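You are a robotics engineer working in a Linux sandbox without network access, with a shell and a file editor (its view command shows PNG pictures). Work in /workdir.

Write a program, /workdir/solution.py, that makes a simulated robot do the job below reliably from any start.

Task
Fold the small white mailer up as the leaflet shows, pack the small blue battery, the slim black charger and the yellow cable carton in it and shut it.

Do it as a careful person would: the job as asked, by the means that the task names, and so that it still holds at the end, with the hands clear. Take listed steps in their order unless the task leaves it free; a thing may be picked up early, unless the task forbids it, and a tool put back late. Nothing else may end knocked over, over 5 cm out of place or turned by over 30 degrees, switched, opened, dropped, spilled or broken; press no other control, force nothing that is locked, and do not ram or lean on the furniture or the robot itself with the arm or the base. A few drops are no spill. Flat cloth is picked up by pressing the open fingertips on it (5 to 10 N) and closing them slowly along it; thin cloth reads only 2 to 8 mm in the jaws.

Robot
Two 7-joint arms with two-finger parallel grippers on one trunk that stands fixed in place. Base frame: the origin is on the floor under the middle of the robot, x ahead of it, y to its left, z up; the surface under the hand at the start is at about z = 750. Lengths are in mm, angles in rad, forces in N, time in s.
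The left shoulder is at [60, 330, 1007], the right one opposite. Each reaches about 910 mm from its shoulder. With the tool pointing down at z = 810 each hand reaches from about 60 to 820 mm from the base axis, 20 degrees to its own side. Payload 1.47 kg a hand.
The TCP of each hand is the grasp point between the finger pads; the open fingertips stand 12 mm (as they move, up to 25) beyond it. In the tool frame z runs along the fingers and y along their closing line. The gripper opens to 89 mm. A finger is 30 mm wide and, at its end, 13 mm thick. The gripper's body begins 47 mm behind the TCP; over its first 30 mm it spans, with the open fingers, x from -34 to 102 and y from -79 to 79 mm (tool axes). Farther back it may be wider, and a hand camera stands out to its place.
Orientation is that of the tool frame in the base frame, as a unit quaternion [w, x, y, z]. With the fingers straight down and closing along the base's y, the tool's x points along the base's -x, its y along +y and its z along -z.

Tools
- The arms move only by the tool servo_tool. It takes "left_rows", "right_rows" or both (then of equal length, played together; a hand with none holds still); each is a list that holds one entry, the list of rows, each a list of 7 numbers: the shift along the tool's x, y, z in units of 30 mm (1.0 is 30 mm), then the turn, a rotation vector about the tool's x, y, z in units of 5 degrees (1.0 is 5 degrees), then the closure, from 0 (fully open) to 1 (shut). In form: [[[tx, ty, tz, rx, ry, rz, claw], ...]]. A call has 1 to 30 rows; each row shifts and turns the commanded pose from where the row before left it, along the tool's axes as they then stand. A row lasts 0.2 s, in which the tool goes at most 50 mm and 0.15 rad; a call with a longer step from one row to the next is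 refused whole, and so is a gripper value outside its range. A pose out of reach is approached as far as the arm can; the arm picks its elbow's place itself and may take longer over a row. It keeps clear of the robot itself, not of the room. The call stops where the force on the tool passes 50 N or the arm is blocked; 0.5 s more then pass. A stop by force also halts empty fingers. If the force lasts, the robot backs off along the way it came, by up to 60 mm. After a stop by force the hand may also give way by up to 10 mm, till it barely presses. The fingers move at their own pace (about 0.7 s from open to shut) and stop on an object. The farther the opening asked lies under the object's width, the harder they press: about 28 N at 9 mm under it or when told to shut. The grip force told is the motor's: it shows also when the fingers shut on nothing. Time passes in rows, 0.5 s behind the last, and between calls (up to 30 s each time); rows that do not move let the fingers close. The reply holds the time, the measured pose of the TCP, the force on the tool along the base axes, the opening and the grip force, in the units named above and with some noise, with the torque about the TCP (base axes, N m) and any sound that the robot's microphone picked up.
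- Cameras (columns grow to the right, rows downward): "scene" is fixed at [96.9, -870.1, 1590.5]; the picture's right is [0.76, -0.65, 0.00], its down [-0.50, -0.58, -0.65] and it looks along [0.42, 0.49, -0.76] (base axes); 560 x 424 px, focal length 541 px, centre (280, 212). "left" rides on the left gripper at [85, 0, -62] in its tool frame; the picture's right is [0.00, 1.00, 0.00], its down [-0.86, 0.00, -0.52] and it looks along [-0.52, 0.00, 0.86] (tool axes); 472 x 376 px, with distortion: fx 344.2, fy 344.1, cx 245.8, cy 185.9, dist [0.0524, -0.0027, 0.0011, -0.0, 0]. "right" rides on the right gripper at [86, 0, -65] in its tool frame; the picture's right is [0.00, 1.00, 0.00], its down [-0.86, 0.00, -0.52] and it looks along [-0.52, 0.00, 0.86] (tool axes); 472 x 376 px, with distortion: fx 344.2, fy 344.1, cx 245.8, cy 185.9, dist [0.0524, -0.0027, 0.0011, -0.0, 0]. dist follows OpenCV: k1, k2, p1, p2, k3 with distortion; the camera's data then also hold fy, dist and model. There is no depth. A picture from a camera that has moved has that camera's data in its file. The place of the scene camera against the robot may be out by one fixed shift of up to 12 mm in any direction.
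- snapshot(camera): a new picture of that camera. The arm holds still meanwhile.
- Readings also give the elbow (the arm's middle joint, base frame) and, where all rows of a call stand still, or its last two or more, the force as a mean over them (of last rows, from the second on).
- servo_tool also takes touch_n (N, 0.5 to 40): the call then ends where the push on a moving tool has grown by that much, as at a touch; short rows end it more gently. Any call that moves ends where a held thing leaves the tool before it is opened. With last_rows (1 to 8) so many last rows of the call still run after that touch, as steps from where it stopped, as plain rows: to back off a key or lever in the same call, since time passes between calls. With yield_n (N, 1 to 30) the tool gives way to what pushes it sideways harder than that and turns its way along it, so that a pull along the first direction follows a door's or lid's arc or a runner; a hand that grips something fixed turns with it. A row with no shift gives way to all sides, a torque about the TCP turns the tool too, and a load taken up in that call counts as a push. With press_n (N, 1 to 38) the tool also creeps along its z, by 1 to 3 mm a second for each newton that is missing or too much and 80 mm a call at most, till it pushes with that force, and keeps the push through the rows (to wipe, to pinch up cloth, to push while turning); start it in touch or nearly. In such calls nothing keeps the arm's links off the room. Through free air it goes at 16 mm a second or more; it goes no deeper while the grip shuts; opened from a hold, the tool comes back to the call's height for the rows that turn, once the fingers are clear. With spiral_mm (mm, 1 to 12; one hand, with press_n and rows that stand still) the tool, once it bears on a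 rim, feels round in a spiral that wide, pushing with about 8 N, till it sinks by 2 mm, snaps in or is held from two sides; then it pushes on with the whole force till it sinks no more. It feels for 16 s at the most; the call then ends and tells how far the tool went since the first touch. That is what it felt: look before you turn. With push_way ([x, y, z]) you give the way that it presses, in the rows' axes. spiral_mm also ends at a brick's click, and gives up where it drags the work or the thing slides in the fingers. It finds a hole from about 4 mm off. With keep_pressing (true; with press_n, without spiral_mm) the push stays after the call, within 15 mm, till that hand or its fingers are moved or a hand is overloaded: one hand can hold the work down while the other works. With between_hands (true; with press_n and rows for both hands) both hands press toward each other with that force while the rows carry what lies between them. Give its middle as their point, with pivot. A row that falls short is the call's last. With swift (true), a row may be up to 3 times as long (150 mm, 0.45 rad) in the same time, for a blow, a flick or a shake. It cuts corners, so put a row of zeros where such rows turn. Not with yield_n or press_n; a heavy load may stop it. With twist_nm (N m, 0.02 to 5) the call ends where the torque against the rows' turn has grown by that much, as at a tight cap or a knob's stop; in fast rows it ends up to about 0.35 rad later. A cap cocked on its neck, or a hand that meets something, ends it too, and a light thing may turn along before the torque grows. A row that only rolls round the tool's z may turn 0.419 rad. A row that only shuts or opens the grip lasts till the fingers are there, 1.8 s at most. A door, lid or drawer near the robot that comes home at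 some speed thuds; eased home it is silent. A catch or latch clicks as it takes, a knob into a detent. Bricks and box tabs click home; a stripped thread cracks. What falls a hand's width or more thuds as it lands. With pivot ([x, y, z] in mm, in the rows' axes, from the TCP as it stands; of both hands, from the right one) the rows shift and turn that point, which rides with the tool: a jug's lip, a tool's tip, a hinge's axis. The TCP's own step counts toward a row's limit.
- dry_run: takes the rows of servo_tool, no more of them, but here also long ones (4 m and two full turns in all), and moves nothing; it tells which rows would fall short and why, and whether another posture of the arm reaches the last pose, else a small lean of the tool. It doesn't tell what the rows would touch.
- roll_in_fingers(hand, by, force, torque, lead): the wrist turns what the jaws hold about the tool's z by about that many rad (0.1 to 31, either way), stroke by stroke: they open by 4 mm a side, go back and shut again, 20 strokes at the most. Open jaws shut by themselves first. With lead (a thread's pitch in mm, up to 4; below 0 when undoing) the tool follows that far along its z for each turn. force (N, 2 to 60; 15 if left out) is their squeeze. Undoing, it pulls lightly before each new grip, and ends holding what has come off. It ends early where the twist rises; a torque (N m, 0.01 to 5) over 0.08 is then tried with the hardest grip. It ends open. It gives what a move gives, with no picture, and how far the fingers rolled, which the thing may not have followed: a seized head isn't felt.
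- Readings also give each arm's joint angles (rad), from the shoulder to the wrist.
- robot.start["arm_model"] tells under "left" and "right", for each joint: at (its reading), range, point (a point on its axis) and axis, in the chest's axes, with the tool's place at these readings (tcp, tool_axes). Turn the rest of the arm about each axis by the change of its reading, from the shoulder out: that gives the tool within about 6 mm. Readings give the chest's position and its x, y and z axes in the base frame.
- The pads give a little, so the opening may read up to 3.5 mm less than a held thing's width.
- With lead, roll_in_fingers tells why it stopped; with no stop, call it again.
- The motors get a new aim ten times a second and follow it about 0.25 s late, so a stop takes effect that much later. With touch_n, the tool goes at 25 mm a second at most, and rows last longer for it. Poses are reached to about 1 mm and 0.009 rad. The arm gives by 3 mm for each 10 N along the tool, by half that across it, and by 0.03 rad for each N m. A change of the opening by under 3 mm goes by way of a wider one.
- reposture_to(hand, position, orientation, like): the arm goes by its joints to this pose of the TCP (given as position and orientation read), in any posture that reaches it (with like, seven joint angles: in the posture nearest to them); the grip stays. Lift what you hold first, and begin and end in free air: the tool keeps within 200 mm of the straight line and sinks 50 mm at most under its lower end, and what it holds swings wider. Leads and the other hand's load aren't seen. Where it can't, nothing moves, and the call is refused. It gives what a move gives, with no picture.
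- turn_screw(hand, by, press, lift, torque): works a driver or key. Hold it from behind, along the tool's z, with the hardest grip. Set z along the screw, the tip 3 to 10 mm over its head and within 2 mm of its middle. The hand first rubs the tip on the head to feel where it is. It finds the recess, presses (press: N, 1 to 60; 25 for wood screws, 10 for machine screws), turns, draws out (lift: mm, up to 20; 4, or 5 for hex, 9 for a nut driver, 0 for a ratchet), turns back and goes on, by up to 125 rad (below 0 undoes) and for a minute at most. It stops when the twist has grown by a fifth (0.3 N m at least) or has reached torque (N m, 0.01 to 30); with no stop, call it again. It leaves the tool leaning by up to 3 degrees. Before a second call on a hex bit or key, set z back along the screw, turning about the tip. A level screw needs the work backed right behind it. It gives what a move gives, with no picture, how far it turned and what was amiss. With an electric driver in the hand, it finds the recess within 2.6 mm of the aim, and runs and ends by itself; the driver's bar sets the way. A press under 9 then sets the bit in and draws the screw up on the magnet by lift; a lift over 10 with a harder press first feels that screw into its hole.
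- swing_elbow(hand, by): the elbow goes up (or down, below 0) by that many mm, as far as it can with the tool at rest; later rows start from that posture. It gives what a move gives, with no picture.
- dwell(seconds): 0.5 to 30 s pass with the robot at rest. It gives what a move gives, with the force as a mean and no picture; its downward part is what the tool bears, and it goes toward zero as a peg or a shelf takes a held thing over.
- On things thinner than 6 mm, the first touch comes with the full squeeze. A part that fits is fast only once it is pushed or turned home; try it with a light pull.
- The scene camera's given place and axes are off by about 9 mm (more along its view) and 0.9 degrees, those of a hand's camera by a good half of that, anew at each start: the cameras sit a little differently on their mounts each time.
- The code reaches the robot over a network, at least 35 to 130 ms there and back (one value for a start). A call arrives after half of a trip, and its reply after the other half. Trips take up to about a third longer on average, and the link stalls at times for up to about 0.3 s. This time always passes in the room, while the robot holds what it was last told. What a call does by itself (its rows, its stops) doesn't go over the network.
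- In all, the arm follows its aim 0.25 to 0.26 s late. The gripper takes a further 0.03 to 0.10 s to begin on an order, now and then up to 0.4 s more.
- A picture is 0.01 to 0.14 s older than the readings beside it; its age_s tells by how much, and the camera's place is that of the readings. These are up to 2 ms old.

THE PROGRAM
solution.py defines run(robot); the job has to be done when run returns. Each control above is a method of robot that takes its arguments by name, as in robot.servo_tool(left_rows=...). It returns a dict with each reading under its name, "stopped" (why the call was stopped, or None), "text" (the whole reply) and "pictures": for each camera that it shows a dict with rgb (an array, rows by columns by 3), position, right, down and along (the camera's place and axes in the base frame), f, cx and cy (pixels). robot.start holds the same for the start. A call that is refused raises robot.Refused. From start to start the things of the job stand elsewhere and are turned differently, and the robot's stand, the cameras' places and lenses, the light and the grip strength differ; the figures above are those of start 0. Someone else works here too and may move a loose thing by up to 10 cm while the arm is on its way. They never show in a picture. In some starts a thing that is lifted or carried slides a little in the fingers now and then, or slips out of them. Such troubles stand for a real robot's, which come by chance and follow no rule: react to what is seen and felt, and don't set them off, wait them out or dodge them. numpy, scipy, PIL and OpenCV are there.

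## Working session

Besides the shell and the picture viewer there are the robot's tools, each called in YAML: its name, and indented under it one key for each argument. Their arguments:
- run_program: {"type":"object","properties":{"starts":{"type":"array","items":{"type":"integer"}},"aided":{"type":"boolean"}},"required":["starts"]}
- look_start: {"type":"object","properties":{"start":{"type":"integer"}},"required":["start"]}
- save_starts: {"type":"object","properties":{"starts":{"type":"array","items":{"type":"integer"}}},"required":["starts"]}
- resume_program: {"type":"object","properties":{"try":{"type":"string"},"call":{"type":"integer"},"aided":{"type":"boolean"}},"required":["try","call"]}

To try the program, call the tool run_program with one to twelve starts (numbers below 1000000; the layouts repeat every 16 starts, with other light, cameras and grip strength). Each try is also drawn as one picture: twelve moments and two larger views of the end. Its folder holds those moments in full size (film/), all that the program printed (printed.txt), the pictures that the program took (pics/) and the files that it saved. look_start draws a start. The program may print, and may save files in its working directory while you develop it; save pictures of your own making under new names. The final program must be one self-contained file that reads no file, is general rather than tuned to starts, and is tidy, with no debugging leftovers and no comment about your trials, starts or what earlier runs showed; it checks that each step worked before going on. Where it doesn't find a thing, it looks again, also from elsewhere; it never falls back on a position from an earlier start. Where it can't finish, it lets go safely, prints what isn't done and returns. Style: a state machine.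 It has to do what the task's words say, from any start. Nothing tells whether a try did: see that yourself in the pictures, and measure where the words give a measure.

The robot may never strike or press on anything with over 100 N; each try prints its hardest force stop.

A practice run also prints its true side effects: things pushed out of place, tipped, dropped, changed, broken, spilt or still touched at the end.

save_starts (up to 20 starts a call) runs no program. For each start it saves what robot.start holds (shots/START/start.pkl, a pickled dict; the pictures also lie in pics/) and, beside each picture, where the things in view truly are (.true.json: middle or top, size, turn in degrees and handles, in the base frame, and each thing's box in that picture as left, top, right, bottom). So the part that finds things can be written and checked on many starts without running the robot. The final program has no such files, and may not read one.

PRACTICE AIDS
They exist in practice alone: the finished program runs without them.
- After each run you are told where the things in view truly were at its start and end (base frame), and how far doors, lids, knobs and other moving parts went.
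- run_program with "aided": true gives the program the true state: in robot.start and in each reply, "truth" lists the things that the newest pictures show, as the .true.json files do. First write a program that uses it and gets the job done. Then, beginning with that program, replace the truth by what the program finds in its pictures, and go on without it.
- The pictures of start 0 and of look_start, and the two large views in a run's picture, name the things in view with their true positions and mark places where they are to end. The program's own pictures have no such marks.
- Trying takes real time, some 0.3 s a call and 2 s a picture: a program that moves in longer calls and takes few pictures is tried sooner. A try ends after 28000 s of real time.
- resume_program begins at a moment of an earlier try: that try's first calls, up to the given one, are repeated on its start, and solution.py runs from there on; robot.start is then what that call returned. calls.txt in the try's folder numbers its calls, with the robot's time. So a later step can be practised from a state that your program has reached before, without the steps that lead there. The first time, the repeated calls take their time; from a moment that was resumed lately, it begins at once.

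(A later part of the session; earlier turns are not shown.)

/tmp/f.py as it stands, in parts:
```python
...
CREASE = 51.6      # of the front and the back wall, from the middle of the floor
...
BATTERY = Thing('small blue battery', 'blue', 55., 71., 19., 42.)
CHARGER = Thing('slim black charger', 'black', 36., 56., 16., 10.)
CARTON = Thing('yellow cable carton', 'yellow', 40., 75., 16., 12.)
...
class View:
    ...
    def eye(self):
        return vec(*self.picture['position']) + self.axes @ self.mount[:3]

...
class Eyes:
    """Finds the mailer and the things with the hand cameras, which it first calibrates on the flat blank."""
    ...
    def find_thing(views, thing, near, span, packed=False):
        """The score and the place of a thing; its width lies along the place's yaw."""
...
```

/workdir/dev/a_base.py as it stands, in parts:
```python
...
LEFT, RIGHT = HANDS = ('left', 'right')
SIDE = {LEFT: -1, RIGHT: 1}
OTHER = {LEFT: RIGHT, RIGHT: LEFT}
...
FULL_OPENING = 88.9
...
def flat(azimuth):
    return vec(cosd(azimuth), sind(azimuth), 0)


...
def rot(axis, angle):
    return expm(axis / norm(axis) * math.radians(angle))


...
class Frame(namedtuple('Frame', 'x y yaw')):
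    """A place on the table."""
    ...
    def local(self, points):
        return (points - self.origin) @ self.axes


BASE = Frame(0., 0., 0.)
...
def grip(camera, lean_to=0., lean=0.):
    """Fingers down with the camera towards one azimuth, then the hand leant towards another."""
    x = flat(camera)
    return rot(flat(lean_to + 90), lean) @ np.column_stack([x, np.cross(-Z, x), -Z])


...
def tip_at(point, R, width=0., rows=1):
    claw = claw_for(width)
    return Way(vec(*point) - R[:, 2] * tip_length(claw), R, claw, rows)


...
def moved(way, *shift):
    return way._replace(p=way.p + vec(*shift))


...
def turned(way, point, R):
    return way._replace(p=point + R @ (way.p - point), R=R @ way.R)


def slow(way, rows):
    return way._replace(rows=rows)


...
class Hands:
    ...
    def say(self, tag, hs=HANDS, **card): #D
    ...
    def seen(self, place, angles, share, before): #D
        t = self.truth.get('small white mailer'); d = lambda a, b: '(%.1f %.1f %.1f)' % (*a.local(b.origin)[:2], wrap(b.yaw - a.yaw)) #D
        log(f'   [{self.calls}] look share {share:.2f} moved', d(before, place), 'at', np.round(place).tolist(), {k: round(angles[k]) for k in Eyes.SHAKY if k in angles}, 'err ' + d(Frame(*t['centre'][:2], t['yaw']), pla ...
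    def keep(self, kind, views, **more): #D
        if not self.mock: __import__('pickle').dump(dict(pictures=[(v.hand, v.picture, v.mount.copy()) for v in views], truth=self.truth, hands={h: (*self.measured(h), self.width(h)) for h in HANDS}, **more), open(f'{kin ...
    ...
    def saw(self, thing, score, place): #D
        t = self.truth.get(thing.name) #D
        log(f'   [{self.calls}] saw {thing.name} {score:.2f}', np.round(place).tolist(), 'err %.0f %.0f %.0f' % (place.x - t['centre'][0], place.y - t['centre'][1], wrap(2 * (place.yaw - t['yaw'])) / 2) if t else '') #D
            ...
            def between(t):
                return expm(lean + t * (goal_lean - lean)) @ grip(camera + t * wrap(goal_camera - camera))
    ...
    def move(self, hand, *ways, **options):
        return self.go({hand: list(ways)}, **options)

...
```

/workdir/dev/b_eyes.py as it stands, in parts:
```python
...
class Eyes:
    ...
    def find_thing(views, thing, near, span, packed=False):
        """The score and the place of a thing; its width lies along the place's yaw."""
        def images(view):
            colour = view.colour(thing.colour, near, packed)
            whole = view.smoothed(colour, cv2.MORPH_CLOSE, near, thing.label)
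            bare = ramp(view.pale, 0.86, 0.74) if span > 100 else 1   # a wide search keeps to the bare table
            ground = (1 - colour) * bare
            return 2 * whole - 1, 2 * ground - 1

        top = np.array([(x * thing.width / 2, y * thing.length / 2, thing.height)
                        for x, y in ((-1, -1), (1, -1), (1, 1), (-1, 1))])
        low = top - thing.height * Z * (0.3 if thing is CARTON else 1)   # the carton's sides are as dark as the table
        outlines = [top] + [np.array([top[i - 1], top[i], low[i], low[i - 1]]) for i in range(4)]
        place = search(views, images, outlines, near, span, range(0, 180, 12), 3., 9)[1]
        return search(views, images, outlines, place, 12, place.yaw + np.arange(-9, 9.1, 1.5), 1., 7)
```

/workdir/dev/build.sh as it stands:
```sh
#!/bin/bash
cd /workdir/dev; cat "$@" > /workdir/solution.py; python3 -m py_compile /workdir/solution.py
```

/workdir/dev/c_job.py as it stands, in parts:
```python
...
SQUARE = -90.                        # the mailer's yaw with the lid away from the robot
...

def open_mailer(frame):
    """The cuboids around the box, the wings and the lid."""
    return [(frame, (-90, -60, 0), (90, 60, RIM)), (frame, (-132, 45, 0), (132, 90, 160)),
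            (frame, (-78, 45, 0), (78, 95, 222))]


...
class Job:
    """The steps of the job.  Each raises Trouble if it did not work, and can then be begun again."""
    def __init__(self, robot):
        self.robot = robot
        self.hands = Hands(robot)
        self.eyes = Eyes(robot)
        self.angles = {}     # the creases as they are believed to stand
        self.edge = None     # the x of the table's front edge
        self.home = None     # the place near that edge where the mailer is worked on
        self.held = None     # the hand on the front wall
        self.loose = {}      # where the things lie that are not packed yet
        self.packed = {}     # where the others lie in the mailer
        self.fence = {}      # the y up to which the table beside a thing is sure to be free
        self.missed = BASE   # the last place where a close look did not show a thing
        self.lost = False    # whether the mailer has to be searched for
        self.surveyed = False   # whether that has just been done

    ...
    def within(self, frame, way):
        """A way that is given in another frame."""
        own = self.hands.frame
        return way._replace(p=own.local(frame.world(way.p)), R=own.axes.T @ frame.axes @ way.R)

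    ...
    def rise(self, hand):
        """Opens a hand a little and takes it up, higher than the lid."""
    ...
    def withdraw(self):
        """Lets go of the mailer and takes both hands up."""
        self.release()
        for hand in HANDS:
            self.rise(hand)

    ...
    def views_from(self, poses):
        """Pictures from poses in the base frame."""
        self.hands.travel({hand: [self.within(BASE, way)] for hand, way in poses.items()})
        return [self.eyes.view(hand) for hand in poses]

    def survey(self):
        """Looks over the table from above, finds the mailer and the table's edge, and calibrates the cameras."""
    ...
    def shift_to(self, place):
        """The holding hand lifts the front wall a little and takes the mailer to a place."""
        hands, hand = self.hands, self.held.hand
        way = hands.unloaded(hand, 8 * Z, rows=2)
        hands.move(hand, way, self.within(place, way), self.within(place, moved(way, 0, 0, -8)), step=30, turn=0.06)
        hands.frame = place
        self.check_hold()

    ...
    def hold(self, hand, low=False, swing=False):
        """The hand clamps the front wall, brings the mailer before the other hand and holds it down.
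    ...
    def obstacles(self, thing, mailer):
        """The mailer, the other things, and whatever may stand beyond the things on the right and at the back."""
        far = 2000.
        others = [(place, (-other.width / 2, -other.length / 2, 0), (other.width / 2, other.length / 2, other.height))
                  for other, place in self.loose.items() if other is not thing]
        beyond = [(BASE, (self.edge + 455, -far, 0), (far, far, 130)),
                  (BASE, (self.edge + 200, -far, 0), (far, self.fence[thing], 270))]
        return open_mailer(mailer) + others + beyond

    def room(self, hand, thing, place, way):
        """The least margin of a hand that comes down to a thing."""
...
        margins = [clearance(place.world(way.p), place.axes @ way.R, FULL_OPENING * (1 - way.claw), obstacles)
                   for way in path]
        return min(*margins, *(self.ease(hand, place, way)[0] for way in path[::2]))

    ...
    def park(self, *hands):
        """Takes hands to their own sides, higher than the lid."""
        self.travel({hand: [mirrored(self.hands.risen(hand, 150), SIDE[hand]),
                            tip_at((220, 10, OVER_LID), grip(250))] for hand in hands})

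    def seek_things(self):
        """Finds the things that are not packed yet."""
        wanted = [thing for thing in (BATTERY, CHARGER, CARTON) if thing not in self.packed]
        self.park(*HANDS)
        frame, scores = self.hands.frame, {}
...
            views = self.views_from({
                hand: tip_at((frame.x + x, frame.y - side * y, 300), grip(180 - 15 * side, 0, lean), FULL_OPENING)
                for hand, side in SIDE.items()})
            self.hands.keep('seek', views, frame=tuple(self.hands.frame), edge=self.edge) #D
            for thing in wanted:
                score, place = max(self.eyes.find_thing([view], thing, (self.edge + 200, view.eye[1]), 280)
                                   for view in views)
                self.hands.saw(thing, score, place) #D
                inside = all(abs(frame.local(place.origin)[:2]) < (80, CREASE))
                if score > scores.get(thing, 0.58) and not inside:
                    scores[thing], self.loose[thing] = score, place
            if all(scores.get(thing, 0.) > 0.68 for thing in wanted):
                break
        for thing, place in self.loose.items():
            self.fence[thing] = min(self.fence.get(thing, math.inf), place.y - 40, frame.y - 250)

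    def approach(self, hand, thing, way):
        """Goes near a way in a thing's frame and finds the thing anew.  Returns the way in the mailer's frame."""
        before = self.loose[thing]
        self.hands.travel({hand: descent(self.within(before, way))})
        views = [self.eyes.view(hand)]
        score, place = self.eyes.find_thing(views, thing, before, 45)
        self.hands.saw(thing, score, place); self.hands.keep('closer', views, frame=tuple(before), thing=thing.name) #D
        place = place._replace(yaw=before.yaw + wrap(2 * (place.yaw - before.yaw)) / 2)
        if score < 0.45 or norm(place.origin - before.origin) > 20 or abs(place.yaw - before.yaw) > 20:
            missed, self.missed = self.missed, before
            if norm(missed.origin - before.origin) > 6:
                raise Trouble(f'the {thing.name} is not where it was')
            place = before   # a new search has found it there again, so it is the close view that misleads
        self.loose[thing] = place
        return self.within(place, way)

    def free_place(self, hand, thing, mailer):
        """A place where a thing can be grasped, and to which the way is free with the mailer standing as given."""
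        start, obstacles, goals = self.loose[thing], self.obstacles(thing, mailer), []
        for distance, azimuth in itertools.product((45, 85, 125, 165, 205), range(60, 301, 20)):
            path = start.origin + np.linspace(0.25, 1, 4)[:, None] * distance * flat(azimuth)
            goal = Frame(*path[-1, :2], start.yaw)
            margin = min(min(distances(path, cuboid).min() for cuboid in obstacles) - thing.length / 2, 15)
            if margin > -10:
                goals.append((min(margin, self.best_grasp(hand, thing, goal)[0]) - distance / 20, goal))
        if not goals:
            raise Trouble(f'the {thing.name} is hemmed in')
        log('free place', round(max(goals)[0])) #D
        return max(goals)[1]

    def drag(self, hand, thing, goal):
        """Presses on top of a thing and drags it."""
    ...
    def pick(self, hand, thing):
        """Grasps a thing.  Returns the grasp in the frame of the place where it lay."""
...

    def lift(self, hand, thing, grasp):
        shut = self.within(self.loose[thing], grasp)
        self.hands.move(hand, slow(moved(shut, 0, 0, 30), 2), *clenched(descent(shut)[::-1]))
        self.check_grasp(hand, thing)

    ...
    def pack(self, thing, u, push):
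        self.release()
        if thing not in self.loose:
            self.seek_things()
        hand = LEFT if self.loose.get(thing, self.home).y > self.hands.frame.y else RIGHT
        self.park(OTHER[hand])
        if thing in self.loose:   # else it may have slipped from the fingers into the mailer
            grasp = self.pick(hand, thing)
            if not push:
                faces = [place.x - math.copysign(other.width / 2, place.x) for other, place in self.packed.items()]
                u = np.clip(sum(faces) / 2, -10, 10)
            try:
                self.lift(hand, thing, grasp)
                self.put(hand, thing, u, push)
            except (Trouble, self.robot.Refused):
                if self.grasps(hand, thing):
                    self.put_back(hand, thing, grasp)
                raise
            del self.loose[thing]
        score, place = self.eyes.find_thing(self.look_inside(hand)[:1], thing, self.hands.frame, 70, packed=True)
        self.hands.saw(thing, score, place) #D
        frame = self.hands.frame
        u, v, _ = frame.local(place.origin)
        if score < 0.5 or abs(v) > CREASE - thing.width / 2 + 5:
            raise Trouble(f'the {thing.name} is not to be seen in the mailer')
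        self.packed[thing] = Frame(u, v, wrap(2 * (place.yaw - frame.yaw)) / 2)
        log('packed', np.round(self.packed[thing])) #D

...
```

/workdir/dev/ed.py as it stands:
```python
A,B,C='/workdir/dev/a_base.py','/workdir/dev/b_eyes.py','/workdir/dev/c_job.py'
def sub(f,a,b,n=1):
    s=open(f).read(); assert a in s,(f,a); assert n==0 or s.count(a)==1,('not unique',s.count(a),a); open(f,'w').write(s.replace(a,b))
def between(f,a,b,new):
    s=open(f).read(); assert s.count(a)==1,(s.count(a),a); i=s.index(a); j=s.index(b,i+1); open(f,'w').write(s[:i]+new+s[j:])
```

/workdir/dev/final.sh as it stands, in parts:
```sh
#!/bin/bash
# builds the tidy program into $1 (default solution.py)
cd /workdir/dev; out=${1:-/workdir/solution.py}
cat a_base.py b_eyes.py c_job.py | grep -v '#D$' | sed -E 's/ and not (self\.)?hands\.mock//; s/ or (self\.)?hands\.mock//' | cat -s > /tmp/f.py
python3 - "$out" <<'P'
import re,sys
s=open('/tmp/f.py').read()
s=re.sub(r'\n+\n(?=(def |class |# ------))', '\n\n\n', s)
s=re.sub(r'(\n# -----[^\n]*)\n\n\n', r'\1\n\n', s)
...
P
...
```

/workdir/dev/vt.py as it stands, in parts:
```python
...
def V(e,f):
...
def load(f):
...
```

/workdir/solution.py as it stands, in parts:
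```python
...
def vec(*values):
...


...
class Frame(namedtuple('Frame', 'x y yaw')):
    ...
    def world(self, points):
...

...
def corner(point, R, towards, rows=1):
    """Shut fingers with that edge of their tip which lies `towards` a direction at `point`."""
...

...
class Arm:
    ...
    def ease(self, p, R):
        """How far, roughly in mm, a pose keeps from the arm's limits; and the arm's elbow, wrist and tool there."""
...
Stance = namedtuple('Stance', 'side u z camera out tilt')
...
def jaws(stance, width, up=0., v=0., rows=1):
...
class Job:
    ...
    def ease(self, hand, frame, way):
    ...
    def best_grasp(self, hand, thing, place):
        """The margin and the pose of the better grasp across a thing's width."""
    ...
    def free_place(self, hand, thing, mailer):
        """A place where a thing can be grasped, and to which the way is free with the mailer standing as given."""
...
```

```bash
cd /workdir && sed -n 162,168p dev/a_base.py && PYTHONPATH=dev python3 - <<'E'
from ed import *
sub(B,"""        low = top - thing.height * Z * (0.3 if thing is CARTON else 1)   # the carton's sides are as dark as the table
""","""        low = top - Z * (5 if thing.name == CARTON.name else thing.height)   # its sides are as dark as the table
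""")
sub(C,'''def open_mailer(frame):''','''def on_edge(thing):
    """The shapes that a thing has when it stands on its long edge and on its end."""
    return [thing._replace(width=thing.height, length=length, height=height)
            for length, height in itertools.permutations((thing.length, thing.width))]


def open_mailer(frame):''')
sub(C,'''        self.missed = BASE ''','''        self.handled = None  # the last thing that the fingers went for; it may have fallen
        self.missed = BASE ''')
sub(C,"self.fence[thing], 270","self.fence[thing.name], 270")
between(C,"    def seek_things(self):","    def approach(self",'''    def seek_things(self, *shapes):
        """Finds the things that are not packed yet.  Other shapes than the flat ones can be allowed."""
        shapes += tuple(thing for thing in (BATTERY, CHARGER, CARTON) if thing not in self.packed)
        self.park(*HANDS)
        frame, found = self.hands.frame, {shape.name: (0.58, None, None) for shape in shapes}
        for x, y, lean in ((150, 170, 0), (70, 260, 10), (190, 110, 15), (-20, 200, 20), (160, 110, 30)):
            views = self.views_from({
                hand: tip_at((frame.x + x, frame.y - side * y, 300), grip(180 - 15 * side, 0, lean), FULL_OPENING)
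                for hand, side in SIDE.items()})
            self.hands.keep('seek', views, frame=tuple(self.hands.frame), edge=self.edge) #D
            for shape in shapes:
                score, place = max(self.eyes.find_thing([view], shape, (self.edge + 200, view.eye[1]), 280)
                                   for view in views)
                self.hands.saw(shape, score, place); log('      height', shape.height) #D
                inside = all(abs(frame.local(place.origin)[:2]) < (80, CREASE))
                if score > found[shape.name][0] and not inside:
                    found[shape.name] = score, shape, place
            if all(score > 0.68 for score, _, _ in found.values()):
                break
        self.loose = {shape: place for _, shape, place in found.values() if shape}
        for shape, place in self.loose.items():
            self.fence[shape.name] = min(self.fence.get(shape.name, math.inf), place.y - 40, frame.y - 250)

''')
sub(C,'''    def lift(self, hand, thing, grasp):''','''    def lay_flat(self, thing):
        """Tilts a thing that stands on its edge, to the side with more room, until it lies down by itself."""
        hand = self.hand_for(thing)
        grasp = moved(self.pick(hand, thing), 0, 0, 3)
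        tilted = max((turned(grasp, side * thing.width / 2 * X, rot(Y, 38 * side)) for side in (-1, 1)),
                     key=lambda way: self.room(hand, thing, self.loose[thing], way))
        self.hands.move(hand, *(self.within(self.loose[thing], way) for way in (grasp, slow(tilted, 8))))
        self.hands.say('tilted', [hand]) #D
        self.rise(hand)

    def locate(self, thing):
        """Searches for a thing.  If it has fallen and stands on its edge, it is laid flat."""
        shapes, self.handled = on_edge(thing) if self.handled is thing else [], None
        self.seek_things(*shapes)
        for shape in shapes:
            if shape in self.loose:
                self.lay_flat(shape)
                self.seek_things()

    def lift(self, hand, thing, grasp):''')
sub(C,'''            self.seek_things()
        hand = LEFT if self.loose.get(thing, self.home).y > self.hands.frame.y else RIGHT
        self.park(OTHER[hand])
''','''            self.locate(thing)
        hand, self.handled = self.hand_for(thing), thing
''')
sub(C,'''    def approach(self, hand, thing, way):''','''    def hand_for(self, thing):
        """Chooses the hand on a thing's side, and parks the other."""
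        hand = LEFT if self.loose.get(thing, self.home).y > self.hands.frame.y else RIGHT
        self.park(OTHER[hand])
        return hand

    def approach(self, hand, thing, way):''')
E
cat > /tmp/t1.py <<'E'
exec(open('/workdir/dev/vt.py').read())
import itertools
log=lambda *a:None
def on_edge(thing):
    return [thing._replace(width=thing.height, length=length, height=height) for length, height in itertools.permutations((thing.length, thing.width))]
e=Eyes(None)
def test(f,things):
    v=V(e,f); out=[]
    for t in things:
        r=[e.find_thing([v],s,(480,v.eye[1]),280) for s in (t,*on_edge(t))]
        out.append(t.colour+' '+' '.join(f'{s:.2f}@{p.x:.0f},{p.y:.0f},{p.yaw:.0f}' for s,p in r))
    print(f[14:17],f.split('/')[-1][:-4],' | '.join(out))
for n in (340,344,348,357): test(f'/workdir/runs/085_start191/pics/{n}_right.png',[CHARGER,CARTON])
for n in (339,343,347): test(f'/workdir/runs/085_start191/pics/{n}_left.png',[BATTERY])
for n in (275,300,327): test(f'/workdir/runs/084_start191/pics/{n}_right.png',[CHARGER])
E
time python3 /tmp/t1.py
```

```text
def turned(way, point, R):
    return way._replace(p=point + R @ (way.p - point), R=R @ way.R)


def slow(way, rows):
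    return way._replace(rows=rows)

085 340_right black 0.43@633,-261,81 0.76@626,-258,57 0.79@621,-255,58 | yellow 0.92@652,-179,134 0.60@645,-185,135 0.00@657,-168,56
085 344_right black 0.50@636,-255,92 0.69@632,-254,72 0.69@620,-253,75 | yellow 0.91@652,-177,134 0.55@630,-171,134 -0.22@645,-140,50
085 348_right black 0.58@630,-261,52 0.64@625,-261,45 0.71@618,-251,45 | yellow 0.94@650,-178,134 0.60@650,-179,134 0.05@685,-172,42
085 357_right black 0.51@658,16,106 0.65@628,-261,48 0.69@623,-254,45 | yellow 0.93@654,-179,134 0.61@652,-182,134 0.08@696,-170,57
085 339_left blue 0.86@535,261,158 0.45@541,248,159 0.45@537,246,162
085 343_left blue 0.84@536,260,156 0.53@535,255,158 0.50@526,253,158
085 347_left blue 0.84@535,261,156 0.39@551,250,156 0.38@523,259,150
084 275_right black 0.87@592,-327,152 0.81@587,-322,147 0.31@578,-334,57
084 300_right black 0.87@612,-281,147 0.81@607,-276,150 0.37@609,-260,39
084 327_right black 0.76@445,-88,9 0.60@453,-86,6 0.50@453,-104,92
real	0m15.939s
user	0m15.526s
sys	0m0.534s
```

```bash
cd /workdir && cat > dev/x3.py <<'E'

def run(robot):
    job = Job(robot); hands = job.hands
    for h in HANDS: job.eyes.view(h)
    job.edge = 280; hands.frame = Frame(374, 4, SQUARE); job.home = Frame(380, 4, SQUARE)
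    job.angles = {'front': 86., 'back': 86., 'lid': 1., **{f'{h} {n}': 90. for h in HANDS for n in ('outer', 'top', 'inner', 'front ear', 'back ear')}}
    job.withdraw(); job.survey()
    def attempt(step, *a):
        for _ in range(4):
            try:
                step(*a); print('DONE', step.__name__, a[0][0] if a else '', job.packed.values()); return
            except (Trouble, robot.Refused) as trouble:
                print('TROUBLE', trouble); log('TROUBLE', trouble); job.loose = {}; job.withdraw()
    job.handled = CHARGER
    attempt(job.locate, CHARGER)
    log('=== put it behind the mailer')
    job.hold(LEFT); job.park(RIGHT); job.shift_to(Frame(380, 180, SQUARE))
    job.drag(RIGHT, CHARGER, Frame(468, -10, job.loose[CHARGER].yaw)); job.rise(RIGHT); job.shift_to(job.home); job.withdraw(); job.loose = {}
    log('=== recover'); job.handled = CHARGER
    attempt(job.pack, CHARGER, -17., -1)
E
dev/build.sh a_base.py b_eyes.py c_job.py x3.py; grep -n "def saw" -A6 dev/a_base.py | cut -c1-200
```

```text
290:    def saw(self, thing, score, place): #D
291-        t = self.truth.get(thing.name) #D
292-        log(f'   [{self.calls}] saw {thing.name} {score:.2f}', np.round(place).tolist(), 'err %.0f %.0f %.0f' % (place.x - t['centre'][0], place.y - t['centre'][1], wrap(2 * (place.yaw - t['yaw'])
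293-    def measured(self, hand):
294-        return vec(*self.reading[hand + '_position']), \
295-            Rotation.from_quat(np.roll(self.reading[hand + '_orientation'], -1)).as_matrix()
296-
```

resume_program:
  try: "084_start191"
  call: 274
  aided: true

```text
start 191: the program ran to its end; ended at 857 s after 145 calls; force stops 0; side effects: none; picture: runs/086_start191/film.png
truly, at the start (base frame, mm): small white mailer middle [478.0, 22.0, 751.0], turned -81.0 degrees; small blue battery middle [532.0, 260.0, 759.0], turned 156.0 degrees; small white mailer inside top [482.0, 23.0, 753.0], turned -81.0 degrees; slim black charger middle [591.0, -328.0, 758.0], turned 149.0 degrees; yellow cable carton middle [651.0, -177.0, 758.0], turned -46.0 degrees; small white mailer left front ear middle [381.0, 116.0, 751.0], turned to 0.0 degrees (shut 90.0, open 0.0); small white mailer left outer wall middle [459.0, 141.0, 752.0], turned to 0.0 degrees (shut 90.0, open 0.0); small white mailer front wall middle [396.0, 10.0, 751.0], turned to 0.0 degrees (shut 90.0, open 0.0); small white mailer left wall top middle [454.0, 175.0, 752.0], turned to 0.0 degrees (shut 90.0, open 0.0); mailer leaflet middle [595.0, -617.0, 883.0], turned -91.0 degrees; small white mailer left inner wall middle [449.0, 209.0, 752.0], turned to 0.0 degrees (shut 90.0, open 0.0); small white mailer left back ear middle [542.0, 141.0, 751.0], turned to 0.0 degrees (shut 90.0, open 0.0); small white mailer back wall middle [560.0, 35.0, 751.0], turned to -0.0 degrees (shut 90.0, open 0.0); small white mailer right front ear middle [413.0, -97.0, 751.0], turned to 0.0 degrees (shut 90.0, open 0.0); small white mailer right outer wall middle [496.0, -96.0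, 752.0], turned to 0.0 degrees (shut 90.0, open 0.0); small white mailer left lid wing middle [625.0, 146.0, 751.0], turned to 0.0 degrees (shut 90.0, open 0.0)
truly, at the end (base frame, mm): small white mailer middle [381.0, 2.0, 751.0], turned -90.0 degrees; small blue battery middle [534.0, 260.0, 759.0], turned 157.0 degrees; small white mailer inside top [385.0, 2.0, 753.0], turned -90.0 degrees; slim black charger middle [381.0, 55.0, 761.0], turned 90.0 degrees; yellow cable carton middle [651.0, -177.0, 758.0], turned -46.0 degrees; small white mailer tuck flap middle [451.0, 2.0, 941.0], turned to 1.0 degrees (shut 90.0, open 0.0); small white mailer lid middle [444.0, 2.0, 864.0], turned to 0.2 degrees (shut 90.0, open 0.0); small white mailer right lid wing middle [444.0, -98.0, 864.0], turned to 0.3 degrees (shut 90.0, open 0.0); small white mailer left lid wing middle [444.0, 102.0, 864.0], turned to 1.2 degrees (shut 90.0, open 0.0); small white mailer right wall top middle [381.0, -83.0, 814.0], turned to 90.8 degrees (shut 90.0, open 0.0); small white mailer left wall top middle [381.0, 87.0, 815.0], turned to 90.3 degrees (shut 90.0, open 0.0); small white mailer back wall middle [436.0, 2.0, 783.0], turned to 84.1 degrees (shut 90.0, open 0.0); small white mailer front wall middle [327.0, 2.0, 783.0], turned to 85.0 degrees (shut 90.0, open 0.0); small white mailer right inner wall middle [381.0, -79.0, 784.0], turned to 88.5 degrees (shut 90.0, open 0.0); small white mailer left inner wall middle [381.0, 84.0, 784.0], turned to 89.0 degrees (shut 90.0, open 0.0); small white mailer right back ear middle [413.0, -83.0, 784.0], turned to 89.4 degrees (shut 90.0, open 0.0)
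truly, parts that move: small white mailer left front ear turns from 90 (shut) to 0 (open) degrees: 0 at the start, 0 to 89.4 on the way, 89.4 at the end; small white mailer left outer wall turns from 90 (shut) to 0 (open) degrees: 0 at the start, 0 to 89.5 on the way, 89.5 at the end; small white mailer front wall turns from 90 (shut) to 0 (open) degrees: 0 at the start, 0 to 85.2 on the way, 85 at the end; small white mailer left wall top turns from 90 (shut) to 0 (open) degrees: 0 at the start, 0 to 90.5 on the way, 90.3 at the end; small white mailer left inner wall turns from 90 (shut) to 0 (open) degrees: 0 at the start, 0 to 89 on the way, 89 at the end; small white mailer left back ear turns from 90 (shut) to 0 (open) degrees: 0 at the start, 0 to 89.4 on the way, 89.4 at the end; small white mailer back wall turns from 90 (shut) to 0 (open) degrees: -0 at the start, -0 to 84.2 on the way, 84.1 at the end; small white mailer right front ear turns from 90 (shut) to 0 (open) degrees: 0 at the start, 0 to 89.4 on the way, 89.4 at the end
DONE locate slim black charger dict_values([])
DONE pack slim black charger dict_values([Frame(x=np.float64(-54.003894191975725), y=np.float64(-0.7611912387111467), yaw=np.float64(-0.25337441648099457))])
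```

```bash
cd /workdir && grep -v "saw small blue\|saw yellow" runs/086_start191/log.txt | awk '/height/{print p, $2; p=""; next} /saw/{if(p)print p; p=$0; next} {if(p)print p; p=""; print}' | grep -v "^ *[0-9.]*$" | cut -c1-150
```

```text
   [10] look share 0.76 moved (0.0 0.0 0.0) at [373.0, 2.0, -90.0] {'front': 88, 'back': 82, 'lid': 2} err (0.1 -0.6 0.6)
edge 280 {'left': [0.0, 0.0, 0.0, 0.0, 0.0, 0.0], 'right': [0.0, 0.0, 0.0, 0.0, 0.0, 0.0]}
   [20] saw slim black charger 0.76 [624.0, -257.0, 57.0] err 4 -3 88 36.0
   [20] saw slim black charger 0.78 [619.0, -253.0, 58.0] err -1 1 90 56.0
   [20] saw slim black charger 0.50 [738.0, 125.0, 92.0] err 118 379 -58 16.0
free place 9
drag slim black charger [ 619. -253.   58.] [ 523. -173.   58.] [0, 11]
   [23] saw slim black charger 0.77 [620.0, -252.0, 57.0] err 0 2 88
[29] dragged t=616 r(187 152 60)F(3 2 10) bw=84 fw=85 lbe=89 liw=89 lwt=90 row=90 rwt=91 M(-0 1 1) y-1 t0
grasp slim black charger 31 -33
   [32] saw slim black charger 0.77 [521.0, -173.0, 57.0] err 0 2 88
[35] gripped t=627 r(174 149 46)F(0 0 -0)w16.1 bw=84 lbe=89 liw=89 lwt=90 rbe=89 row=90 rwt=91 M(-0 1 1) y-1 t0
[36] tilted t=630 r(201 132 44)F(0 -1 -0)w16.1 bw=84 lbe=89 liw=89 lwt=90 rbe=89 row=90 rwt=91 M(-0 1 1) y-1 t0
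   [46] saw slim black charger 0.88 [510.0, -192.0, 144.0] err 0 0 -3 16.0
=== put it behind the mailer
   [53] look share 0.94 moved (-1.7 3.3 -0.3) at [377.0, 4.0, -91.0] {'front': 85, 'back': 85, 'lid': 1} err (-1.7 2.7 0.4)
[56] pinched t=669 l(-40 -54 30)F(0 -0 0)w2.7 bw=84 fw=85 lbe=89 lfe=89 liw=89 low=90 lwt=90 rfe=89 riw=88 row=90 rwt=91 M(2 -1 2) y-0 t0
[59] held t=672 l(-40 -54 30)F(-0 -3 16)w2.7 r(182 -37 190)F(-0 -0 0) bw=84 fw=85 lbe=89 lfe=89 liw=89 low=90 lwt=90 rfe=89 riw=88 row=90 rwt=91 M(2 -
   [60] look share 0.90 moved (1.0 -0.9 0.2) at [376.0, 3.0, -90.0] {'front': 87, 'back': 82, 'lid': 4} err (-0.7 -0.4 0.6)
drag slim black charger [ 510. -192.  144.] [468. -10. 144.] [11, 13]
   [68] saw slim black charger 0.86 [510.0, -192.0, 144.0] err 0 0 -3
[74] dragged t=703 r(180 97 20)F(2 -1 8) bw=84 fw=85 lbe=89 lfe=89 liw=89 low=90 lwt=90 rbe=89 rfe=89 row=90 M(-1 1 4) y0 t0
[77] released t=711 l(-41 -62 98)F(1 -1 -0)w41.8 bw=84 fw=85 lbe=89 lfe=89 liw=89 low=90 lwt=90 rwt=91 M(0 0 1) y0 t0
=== recover
   [90] saw slim black charger 0.40 [736.0, 122.0, 105.0] err 269 134 -43 36.0
   [90] saw slim black charger 0.50 [718.0, 126.0, 0.0] err 251 138 32 56.0
   [90] saw slim black charger 0.52 [738.0, 124.0, 90.0] err 271 136 -58 16.0
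   [94] saw slim black charger 0.42 [624.0, -163.0, 130.0] err 157 -151 -18 36.0
   [94] saw slim black charger 0.50 [708.0, -110.0, 162.0] err 241 -98 14 56.0
   [94] saw slim black charger 0.49 [720.0, 113.0, 70.0] err 253 125 -78 16.0
   [98] saw slim black charger 0.51 [474.0, -15.0, 159.0] err 7 -3 11 36.0
   [98] saw slim black charger 0.53 [478.0, -6.0, 147.0] err 11 6 -1 56.0
   [98] saw slim black charger 0.80 [466.0, -9.0, 148.0] err -1 3 0 16.0
   [106] look share 0.88 moved (-0.8 2.8 0.2) at [384.0, 4.0, -90.0] {'front': 85, 'back': 85, 'lid': 1} err (-1.0 2.5 0.2)
[109] pinched t=776 l(-39 -54 30)F(-0 -1 3)w2.8 bw=84 fw=85 lbe=89 lfe=89 liw=89 low=90 lwt=90 rfe=89 riw=88 row=90 rwt=91 M(2 -1 2) y-0 t0
[112] held t=779 l(-39 -54 30)F(1 -2 13)w2.8 r(183 -38 190)F(-1 -0 -0) bw=84 fw=85 lbe=89 lfe=89 liw=89 low=90 lwt=90 rfe=89 riw=88 row=90 rwt=91 M(2 
   [113] look share 0.81 moved (1.7 -1.4 0.1) at [382.0, 2.0, -90.0] {'front': 87, 'back': 82, 'lid': 4} err (-0.3 -1.0 0.2)
free place 7
drag slim black charger [466.  -9. 148.] [ 383. -152.  148.] [3, 38]
   [119] saw slim black charger 0.88 [471.0, -11.0, 148.0] err 3 1 0
[125] dragged t=810 r(288 -9 22)F(-2 1 10) bw=84 fw=85 lbe=89 lfe=89 liw=89 low=90 lwt=90 rfe=89 riw=88 row=90 rwt=91 M(-1 0 5) y0 t0
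[128] released t=817 l(-41 -61 99)F(-0 -0 0)w42.1 
grasp slim black charger 13 -122
   [134] saw slim black charger 0.87 [378.0, -153.0, 148.0] err -3 -0 0
[137] gripped t=833 r(156 -2 6)F(-0 0 -0)w35.9 bw=84 fw=85 liw=89 rbe=89 rfe=89 riw=88 row=90 rwt=91 M(-0 1 1) y0 t0
   [140] look share 0.83 moved (0.0 3.2 0.6) at [384.0, 2.0, -89.0] {'front': 87, 'back': 83, 'lid': 2} err (0.1 2.7 0.6)
[142] down t=849 r(-17 3 16)F(0 0 1)w35.9 bw=84 fw=85 lbe=89 lfe=89 liw=89 low=90 lwt=90 riw=88 row=90 rwt=91 M(-0 1 1) y0 t0
   [145] look share 0.82 moved (0.6 2.6 0.3) at [383.0, 1.0, -90.0] {'front': 87, 'back': 83, 'lid': 1} err (0.6 2.1 0.3)
   [145] saw slim black charger 0.93 [382.0, 55.0, 90.0] err 1 0 0
packed [-54.  -1.  -0.]
```

View /workdir/runs/086_start191/film.png

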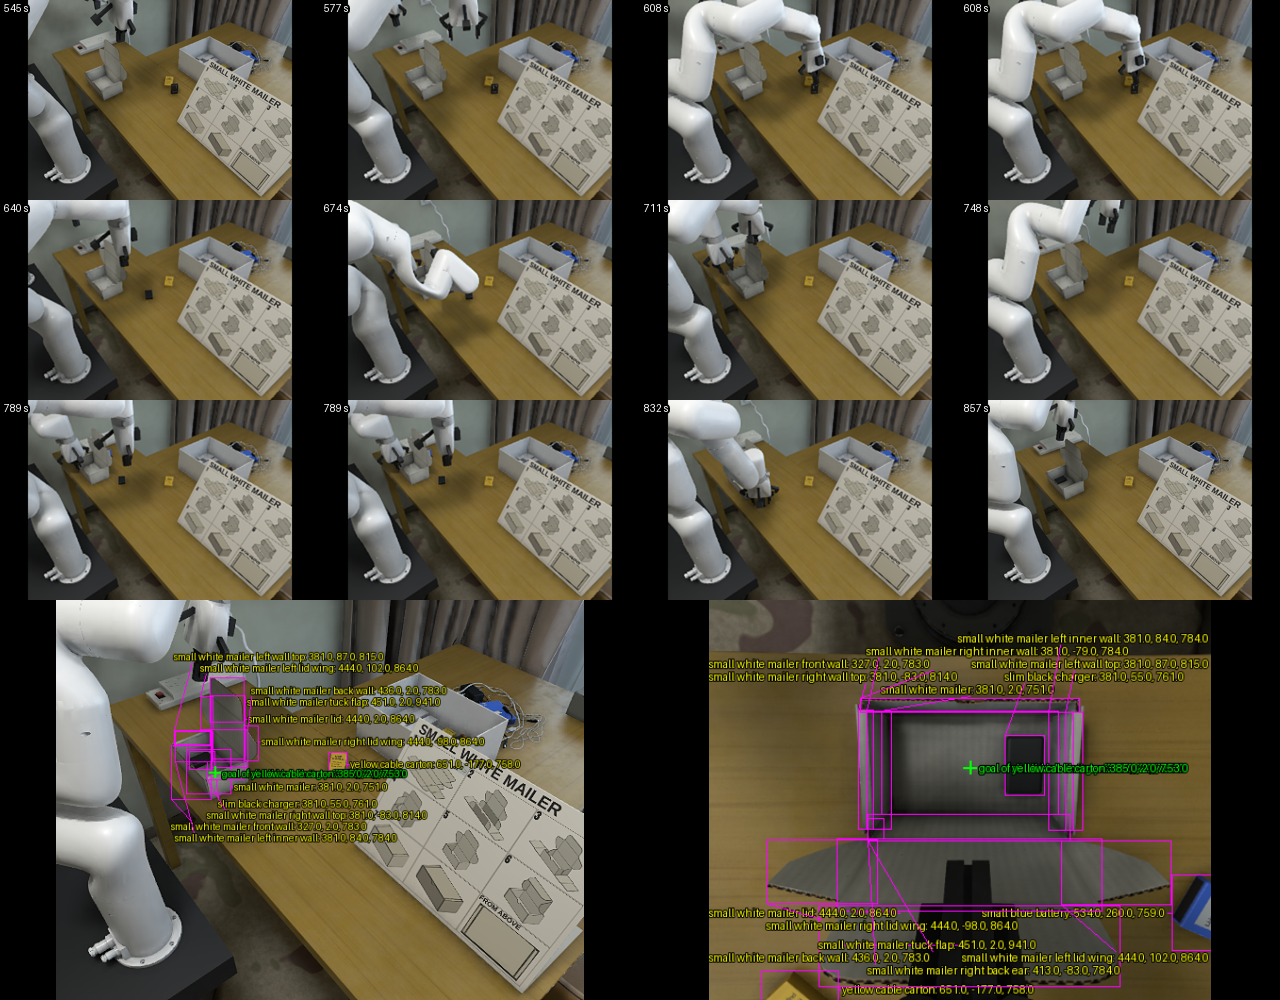

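```bash
cd /workdir; PYTHONPATH=dev python3 - <<'E'
from ed import *
sub(C,"            if margin > -10:\n","            if margin > -10 and goal.x > self.edge + 60:\n")
E
cat > /tmp/t2.py <<'E'
exec(open('/workdir/dev/vt.py').read())
import itertools
cv2.setNumThreads(1)
log=lambda *a:None
def on_edge(thing):
    return [thing._replace(width=thing.height, length=length, height=height) for length, height in itertools.permutations((thing.length, thing.width))]
e=Eyes(None); EDGE={1:380,6:380,9:380,11:380,7:230,13:230,5:330,8:330,12:330}
runs=sorted(glob.glob('/workdir/runs/08[146]_start*'))[int(sys.argv[1])::2]
for r in runs:
    s=int(r.split('start')[1]); edge=EDGE.get(s%16,280); seen=set()
    for f in sorted(glob.glob(r+'/pics/*.png')):
        if 'scene' in f: continue
        c=json.load(open(f[:-4]+'.json'))
        if not(1120<c['position'][2]<1160 and int(os.path.basename(f)[:3])>200 and c['along'][0]>-0.05 and abs(c['right'][1])>0.9): continue
        key=tuple(np.round(np.array(c['position'])/25))
        if key in seen: continue
        seen.add(key); v=V(e,f)
        for t in (BATTERY,CHARGER,CARTON):
            R=[e.find_thing([v],x,(edge+200,v.eye[1]),280) for x in (t,*on_edge(t))]
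            print(s,os.path.basename(f)[:-4],t.colour,' '.join(f'{a:.2f} {p.x-edge:.0f} {p.y:.0f}' for a,p in R),flush=True)
E
(OMP_NUM_THREADS=1 python3 /tmp/t2.py 0 > /tmp/o0.txt & OMP_NUM_THREADS=1 python3 /tmp/t2.py 1 > /tmp/o1.txt; wait); cat /tmp/o0.txt /tmp/o1.txt > /tmp/o.txt; wc -l /tmp/o.txt; echo "edge shape beats flat and >0.54:"; awk '($7>$4||$10>$4) && ($7>0.54||$10>0.54)' /tmp/o.txt | head -40; echo "margins where flat>0.6:"; awk '$4>0.6{m=($7>$10?$7:$10); printf "%s %.2f\n",$3,$4-m}' /tmp/o.txt | sort -k2 -n | head -8 | tr '\n' ';'
```

```text
195 /tmp/o.txt
edge shape beats flat and >0.54:
169 304_right black 0.81 431 -102 0.82 422 -100 0.32 410 -113
186 244_right black 0.75 423 -86 0.79 416 -86 0.41 405 -78
191 341_right black 0.43 353 -260 0.76 344 -257 0.78 339 -253
margins where flat>0.6:
black -0.04;black -0.01;black 0.02;black 0.04;black 0.06;black 0.06;black 0.09;black 0.09;
```

```bash
cd /workdir && dev/final.sh && awk 'length>120' solution.py; python3 dev/lint.py solution.py; diff dev/final_v3.py solution.py | grep '^[<>]' | cut -c1-135 | head -170
```

```text
1793 /workdir/solution.py
<         low = top - thing.height * Z * (0.3 if thing is CARTON else 1)   # the carton's sides are as dark as the table
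>         low = top - Z * (5 if thing.name == CARTON.name else thing.height)   # its sides are as dark as the table
> def on_edge(thing):
>     """The shapes that a thing has when it stands on its long edge and on its end."""
>     return [thing._replace(width=thing.height, length=length, height=height)
>             for length, height in itertools.permutations((thing.length, thing.width))]
> 
> 
> def open_mailer(frame):
>     """The cuboids around the box, the wings and the lid."""
>     return [(frame, (-90, -60, 0), (90, 60, RIM)), (frame, (-132, 45, 0), (132, 90, 160)),
>             (frame, (-78, 45, 0), (78, 95, 222))]
> 
> 
>         self.handled = None  # the last thing that the fingers went for; it may have fallen
>     def rise(self, hand):
>         """Opens a hand a little and takes it up, higher than the lid."""
>         hands = self.hands
>         if hands.tip(hand)[2] < OVER_LID - 20:
>             way = hands.unloaded(hand, rows=4)
>             if hands.width(hand) > 1:
>                 way = way._replace(claw=claw_for(min(hands.width(hand) + 16, FULL_OPENING)))
>             hands.move(hand, way)
>             back = drawn_back(slow(way, 1), 70)
>             hands.travel({hand: [back, moved(back, 0, 0, max(0., OVER_LID - back.p[2]))]})
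> 
<         hands = self.hands
<             if hands.tip(hand)[2] < OVER_LID - 20:
<                 way = hands.unloaded(hand, rows=4)
<                 if hands.width(hand) > 1:
<                     way = way._replace(claw=claw_for(min(hands.width(hand) + 16, FULL_OPENING)))
<                 hands.move(hand, way)
<                 back = drawn_back(slow(way, 1), 70)
<                 hands.travel({hand: [back, moved(back, 0, 0, max(0., OVER_LID - back.p[2]))]})
>             self.rise(hand)
>     def shift_to(self, place):
>         """The holding hand lifts the front wall a little and takes the mailer to a place."""
>         hands, hand = self.hands, self.held.hand
>         way = hands.unloaded(hand, 8 * Z, rows=2)
>         hands.move(hand, way, self.within(place, way), self.within(place, moved(way, 0, 0, -8)), step=30, turn=0.06)
>         hands.frame = place
>         self.check_hold()
> 
<             way = hands.unloaded(hand, 8 * Z, rows=2)
<             hands.move(hand, way, self.within(place, way), self.within(place, moved(way, 0, 0, -8)), step=30, turn=0.06)
<             hands.frame = place
<             self.check_hold()
>             self.shift_to(place)
<     def obstacles(self, thing):
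>     def obstacles(self, thing, mailer):
<         frame, far = self.hands.frame, 2000.
<         mailer = [(frame, (-90, -60, 0), (90, 60, RIM)), (frame, (-132, 45, 0), (132, 90, 160)),
<                   (frame, (-78, 45, 0), (78, 95, 222))]
>         far = 2000.
<                   (BASE, (self.edge + 200, -far, 0), (far, self.fence[thing], 270))]
<         return mailer + others + beyond
>                   (BASE, (self.edge + 200, -far, 0), (far, self.fence[thing.name], 270))]
>         return open_mailer(mailer) + others + beyond
<         obstacles, path = self.obstacles(thing), [*descent(way), way]
>         obstacles, path = self.obstacles(thing, self.hands.frame), [*descent(way), way]
<     def seek_things(self):
<         """Finds the things that are not packed yet."""
<         wanted = [thing for thing in (BATTERY, CHARGER, CARTON) if thing not in self.packed]
>     def seek_things(self, *shapes):
>         """Finds the things that are not packed yet.  Other shapes than the flat ones can be allowed."""
>         shapes += tuple(thing for thing in (BATTERY, CHARGER, CARTON) if thing not in self.packed)
<         frame, scores = self.hands.frame, {}
<         for x, y, lean in ((150, 170, 0), (70, 260, 10), (190, 110, 15), (-20, 200, 20)):
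>         frame, found = self.hands.frame, {shape.name: (0.58, None, None) for shape in shapes}
>         for x, y, lean in ((150, 170, 0), (70, 260, 10), (190, 110, 15), (-20, 200, 20), (160, 110, 30)):
<             for thing in wanted:
<                 score, place = max(self.eyes.find_thing([view], thing, (self.edge + 200, view.eye[1]), 280)
>             for shape in shapes:
>                 score, place = max(self.eyes.find_thing([view], shape, (self.edge + 200, view.eye[1]), 280)
<                 if score > scores.get(thing, 0.58):
<                     scores[thing], self.loose[thing] = score, place
<             if all(scores.get(thing, 0.) > 0.68 for thing in wanted):
>                 inside = all(abs(frame.local(place.origin)[:2]) < (80, CREASE))
>                 if score > found[shape.name][0] and not inside:
>                     found[shape.name] = score, shape, place
>             if all(score > 0.68 for score, _, _ in found.values()):
<         for thing, place in self.loose.items():
<             self.fence[thing] = min(self.fence.get(thing, math.inf), place.y - 40, frame.y - 250)
>         self.loose = {shape: place for _, shape, place in found.values() if shape}
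>         for shape, place in self.loose.items():
>             self.fence[shape.name] = min(self.fence.get(shape.name, math.inf), place.y - 40, frame.y - 250)
> 
>     def hand_for(self, thing):
>         """Chooses the hand on a thing's side, and parks the other."""
>         hand = LEFT if self.loose.get(thing, self.home).y > self.hands.frame.y else RIGHT
>         self.park(OTHER[hand])
>         return hand
<     def drag_clear(self, hand, thing):
<         """Presses on top of a thing that is too far off or hemmed in, and drags it to where it can be grasped."""
<         hands, start, goals = self.hands, self.loose[thing], []
<         obstacles = self.obstacles(thing)
<         for distance, azimuth in itertools.product((45, 85, 125, 165), range(60, 301, 20)):
>     def free_place(self, hand, thing, mailer):
>         """A place where a thing can be grasped, and to which the way is free with the mailer standing as given."""
>         start, obstacles, goals = self.loose[thing], self.obstacles(thing, mailer), []
>         for distance, azimuth in itertools.product((45, 85, 125, 165, 205), range(60, 301, 20)):
<             if margin > -10:
>             if margin > -10 and goal.x > self.edge + 60:
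<         goal = max(goals)[1]
>         return max(goals)[1]
> 
>     def drag(self, hand, thing, goal):
>         """Presses on top of a thing and drags it."""
>         hands, start = self.hands, self.loose[thing]
>     def drag_clear(self, hand, thing):
>         """Frees a thing that is too far off or hemmed in.  If the mailer is in the way, it is held aside meanwhile."""
>         place, mailer = self.loose[thing], self.hands.frame
>         if min(distances(place.origin[None], cuboid)[0] for cuboid in open_mailer(mailer)) > 30:
>             self.drag(hand, thing, self.free_place(hand, thing, mailer))
>             return
>         self.hold(OTHER[hand])
>         self.park(hand)
>         aside = self.home._replace(y=self.home.y + 140 * SIDE[hand])
>         goal = self.free_place(hand, thing, aside)
>         self.shift_to(aside)
>         try:
>             self.drag(hand, thing, goal)
>         finally:
>             self.rise(hand)
>             self.shift_to(self.home)
>         self.release()
>         self.park(OTHER[hand])
> 
>     def lay_flat(self, thing):
>         """Tilts a thing that stands on its edge, to the side with more room, until it lies down by itself."""
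>         hand = self.hand_for(thing)
>         grasp = moved(self.pick(hand, thing), 0, 0, 3)
>         tilted = max((turned(grasp, side * thing.width / 2 * X, rot(Y, 38 * side)) for side in (-1, 1)),
>                      key=lambda way: self.room(hand, thing, self.loose[thing], way))
>         self.hands.move(hand, *(self.within(self.loose[thing], way) for way in (grasp, slow(tilted, 8))))
>         self.rise(hand)
> 
>     def locate(self, thing):
>         """Searches for a thing.  If it has fallen and stands on its edge, it is laid flat."""
>         shapes, self.handled = on_edge(thing) if self.handled is thing else [], None
>         self.seek_things(*shapes)
>         for shape in shapes:
>             if shape in self.loose:
>                 self.lay_flat(shape)
>                 self.seek_things()
> 
<             self.seek_things()
<         hand = LEFT if self.loose.get(thing, self.home).y > self.hands.frame.y else RIGHT
<         self.park(OTHER[hand])
>             self.locate(thing)
>         hand, self.handled = self.hand_for(thing), thing
```

```bash
cd /workdir && cp solution.py dev/final_v4.py && cat > /tmp/t3.py <<'E'
import pickle,types
exec(open('/workdir/solution.py').read())
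start=pickle.load(open('/workdir/shots/9/start.pkl','rb'))
job=Job(types.SimpleNamespace(start=start))
for x,edge in ((380,230),(380,280),(400,330),(450,380)):
  for y in ((-45,20,90) if x<450 else (13,90)):
    job.edge=edge; home=Frame(x,y,-90); job.hands.frame=home; out=[]
    for hand in HANDS:
        holder=OTHER[hand]; aside=home._replace(y=y+140*SIDE[hand])
        out.append(f'{holder} holds e{job.ease(holder,aside,jaws(Stance(SIDE[holder],40,30,180,0,5),0))[0]:.0f}')
        for thing,(u,v,yaw) in ((CARTON,(5,80,0)),(BATTERY,(70,88,90)),(CARTON,(112,0,90))):
            p=Frame(*home.world(vec(u*SIDE[hand],v,0))[:2],yaw); job.loose={thing:p}; job.fence={thing.name:y-250}; job.hands.frame=home
            try: g=job.free_place(hand,thing,aside)
            except Trouble: out.append('HEMMED'); continue
            m=job.best_grasp(hand,thing,g)[0]; job.hands.frame=aside
            ways=[corner((0,0,thing.height),grip(a+f,a,l),-Z) for a in range(0,360,30) for l,f in ((15,0),(25,0),(35,180))]
            r=max(min(job.room(hand,thing,q,w) for q in (p,g)) for w in ways)
            out.append(f'g{m:.0f}/r{r:.0f}')
    print(x,edge,y,' '.join(out),flush=True)
E
time python3 /tmp/t3.py
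```

```text
380 230 -45 right holds e-10 g44/r-7 g35/r58 g20/r91 left holds e37 g28/r-22 g27/r14 g22/r32
380 230 20 right holds e22 g44/r-7 g35/r58 g24/r91 left holds e1 g28/r-22 g27/r27 g16/r45
380 230 90 right holds e63 g44/r-7 g35/r58 g24/r91 left holds e-24 g28/r-22 g23/r8 g27/r45
380 280 -45 right holds e-10 g54/r-7 g42/r58 g20/r91 left holds e37 g28/r-22 g13/r27 g24/r45
380 280 20 right holds e22 g54/r-7 g42/r58 g24/r91 left holds e1 g28/r-22 g13/r25 g16/r61
380 280 90 right holds e63 g54/r-7 g42/r58 g24/r91 left holds e-24 g28/r-22 g23/r17 g27/r61
400 330 -45 right holds e8 g54/r-7 g42/r58 g22/r91 left holds e53 g28/r-22 g13/r38 g5/r61
400 330 20 right holds e39 g54/r-7 g42/r58 g25/r91 left holds e19 g28/r-17 g19/r18 g18/r61
400 330 90 right holds e64 g54/r-7 g42/r58 g25/r91 left holds e-5 g28/r-17 g21/r8 g27/r61
450 380 13 right holds e60 g54/r-7 g32/r58 g21/r91 left holds e58 g28/r-17 g17/r18 g24/r61
450 380 90 right holds e67 g54/r-7 g42/r58 g25/r91 left holds e44 g13/r-17 g21/r14 g27/r61
real	4m43.058s
user	4m42.835s
sys	0m0.092s
```

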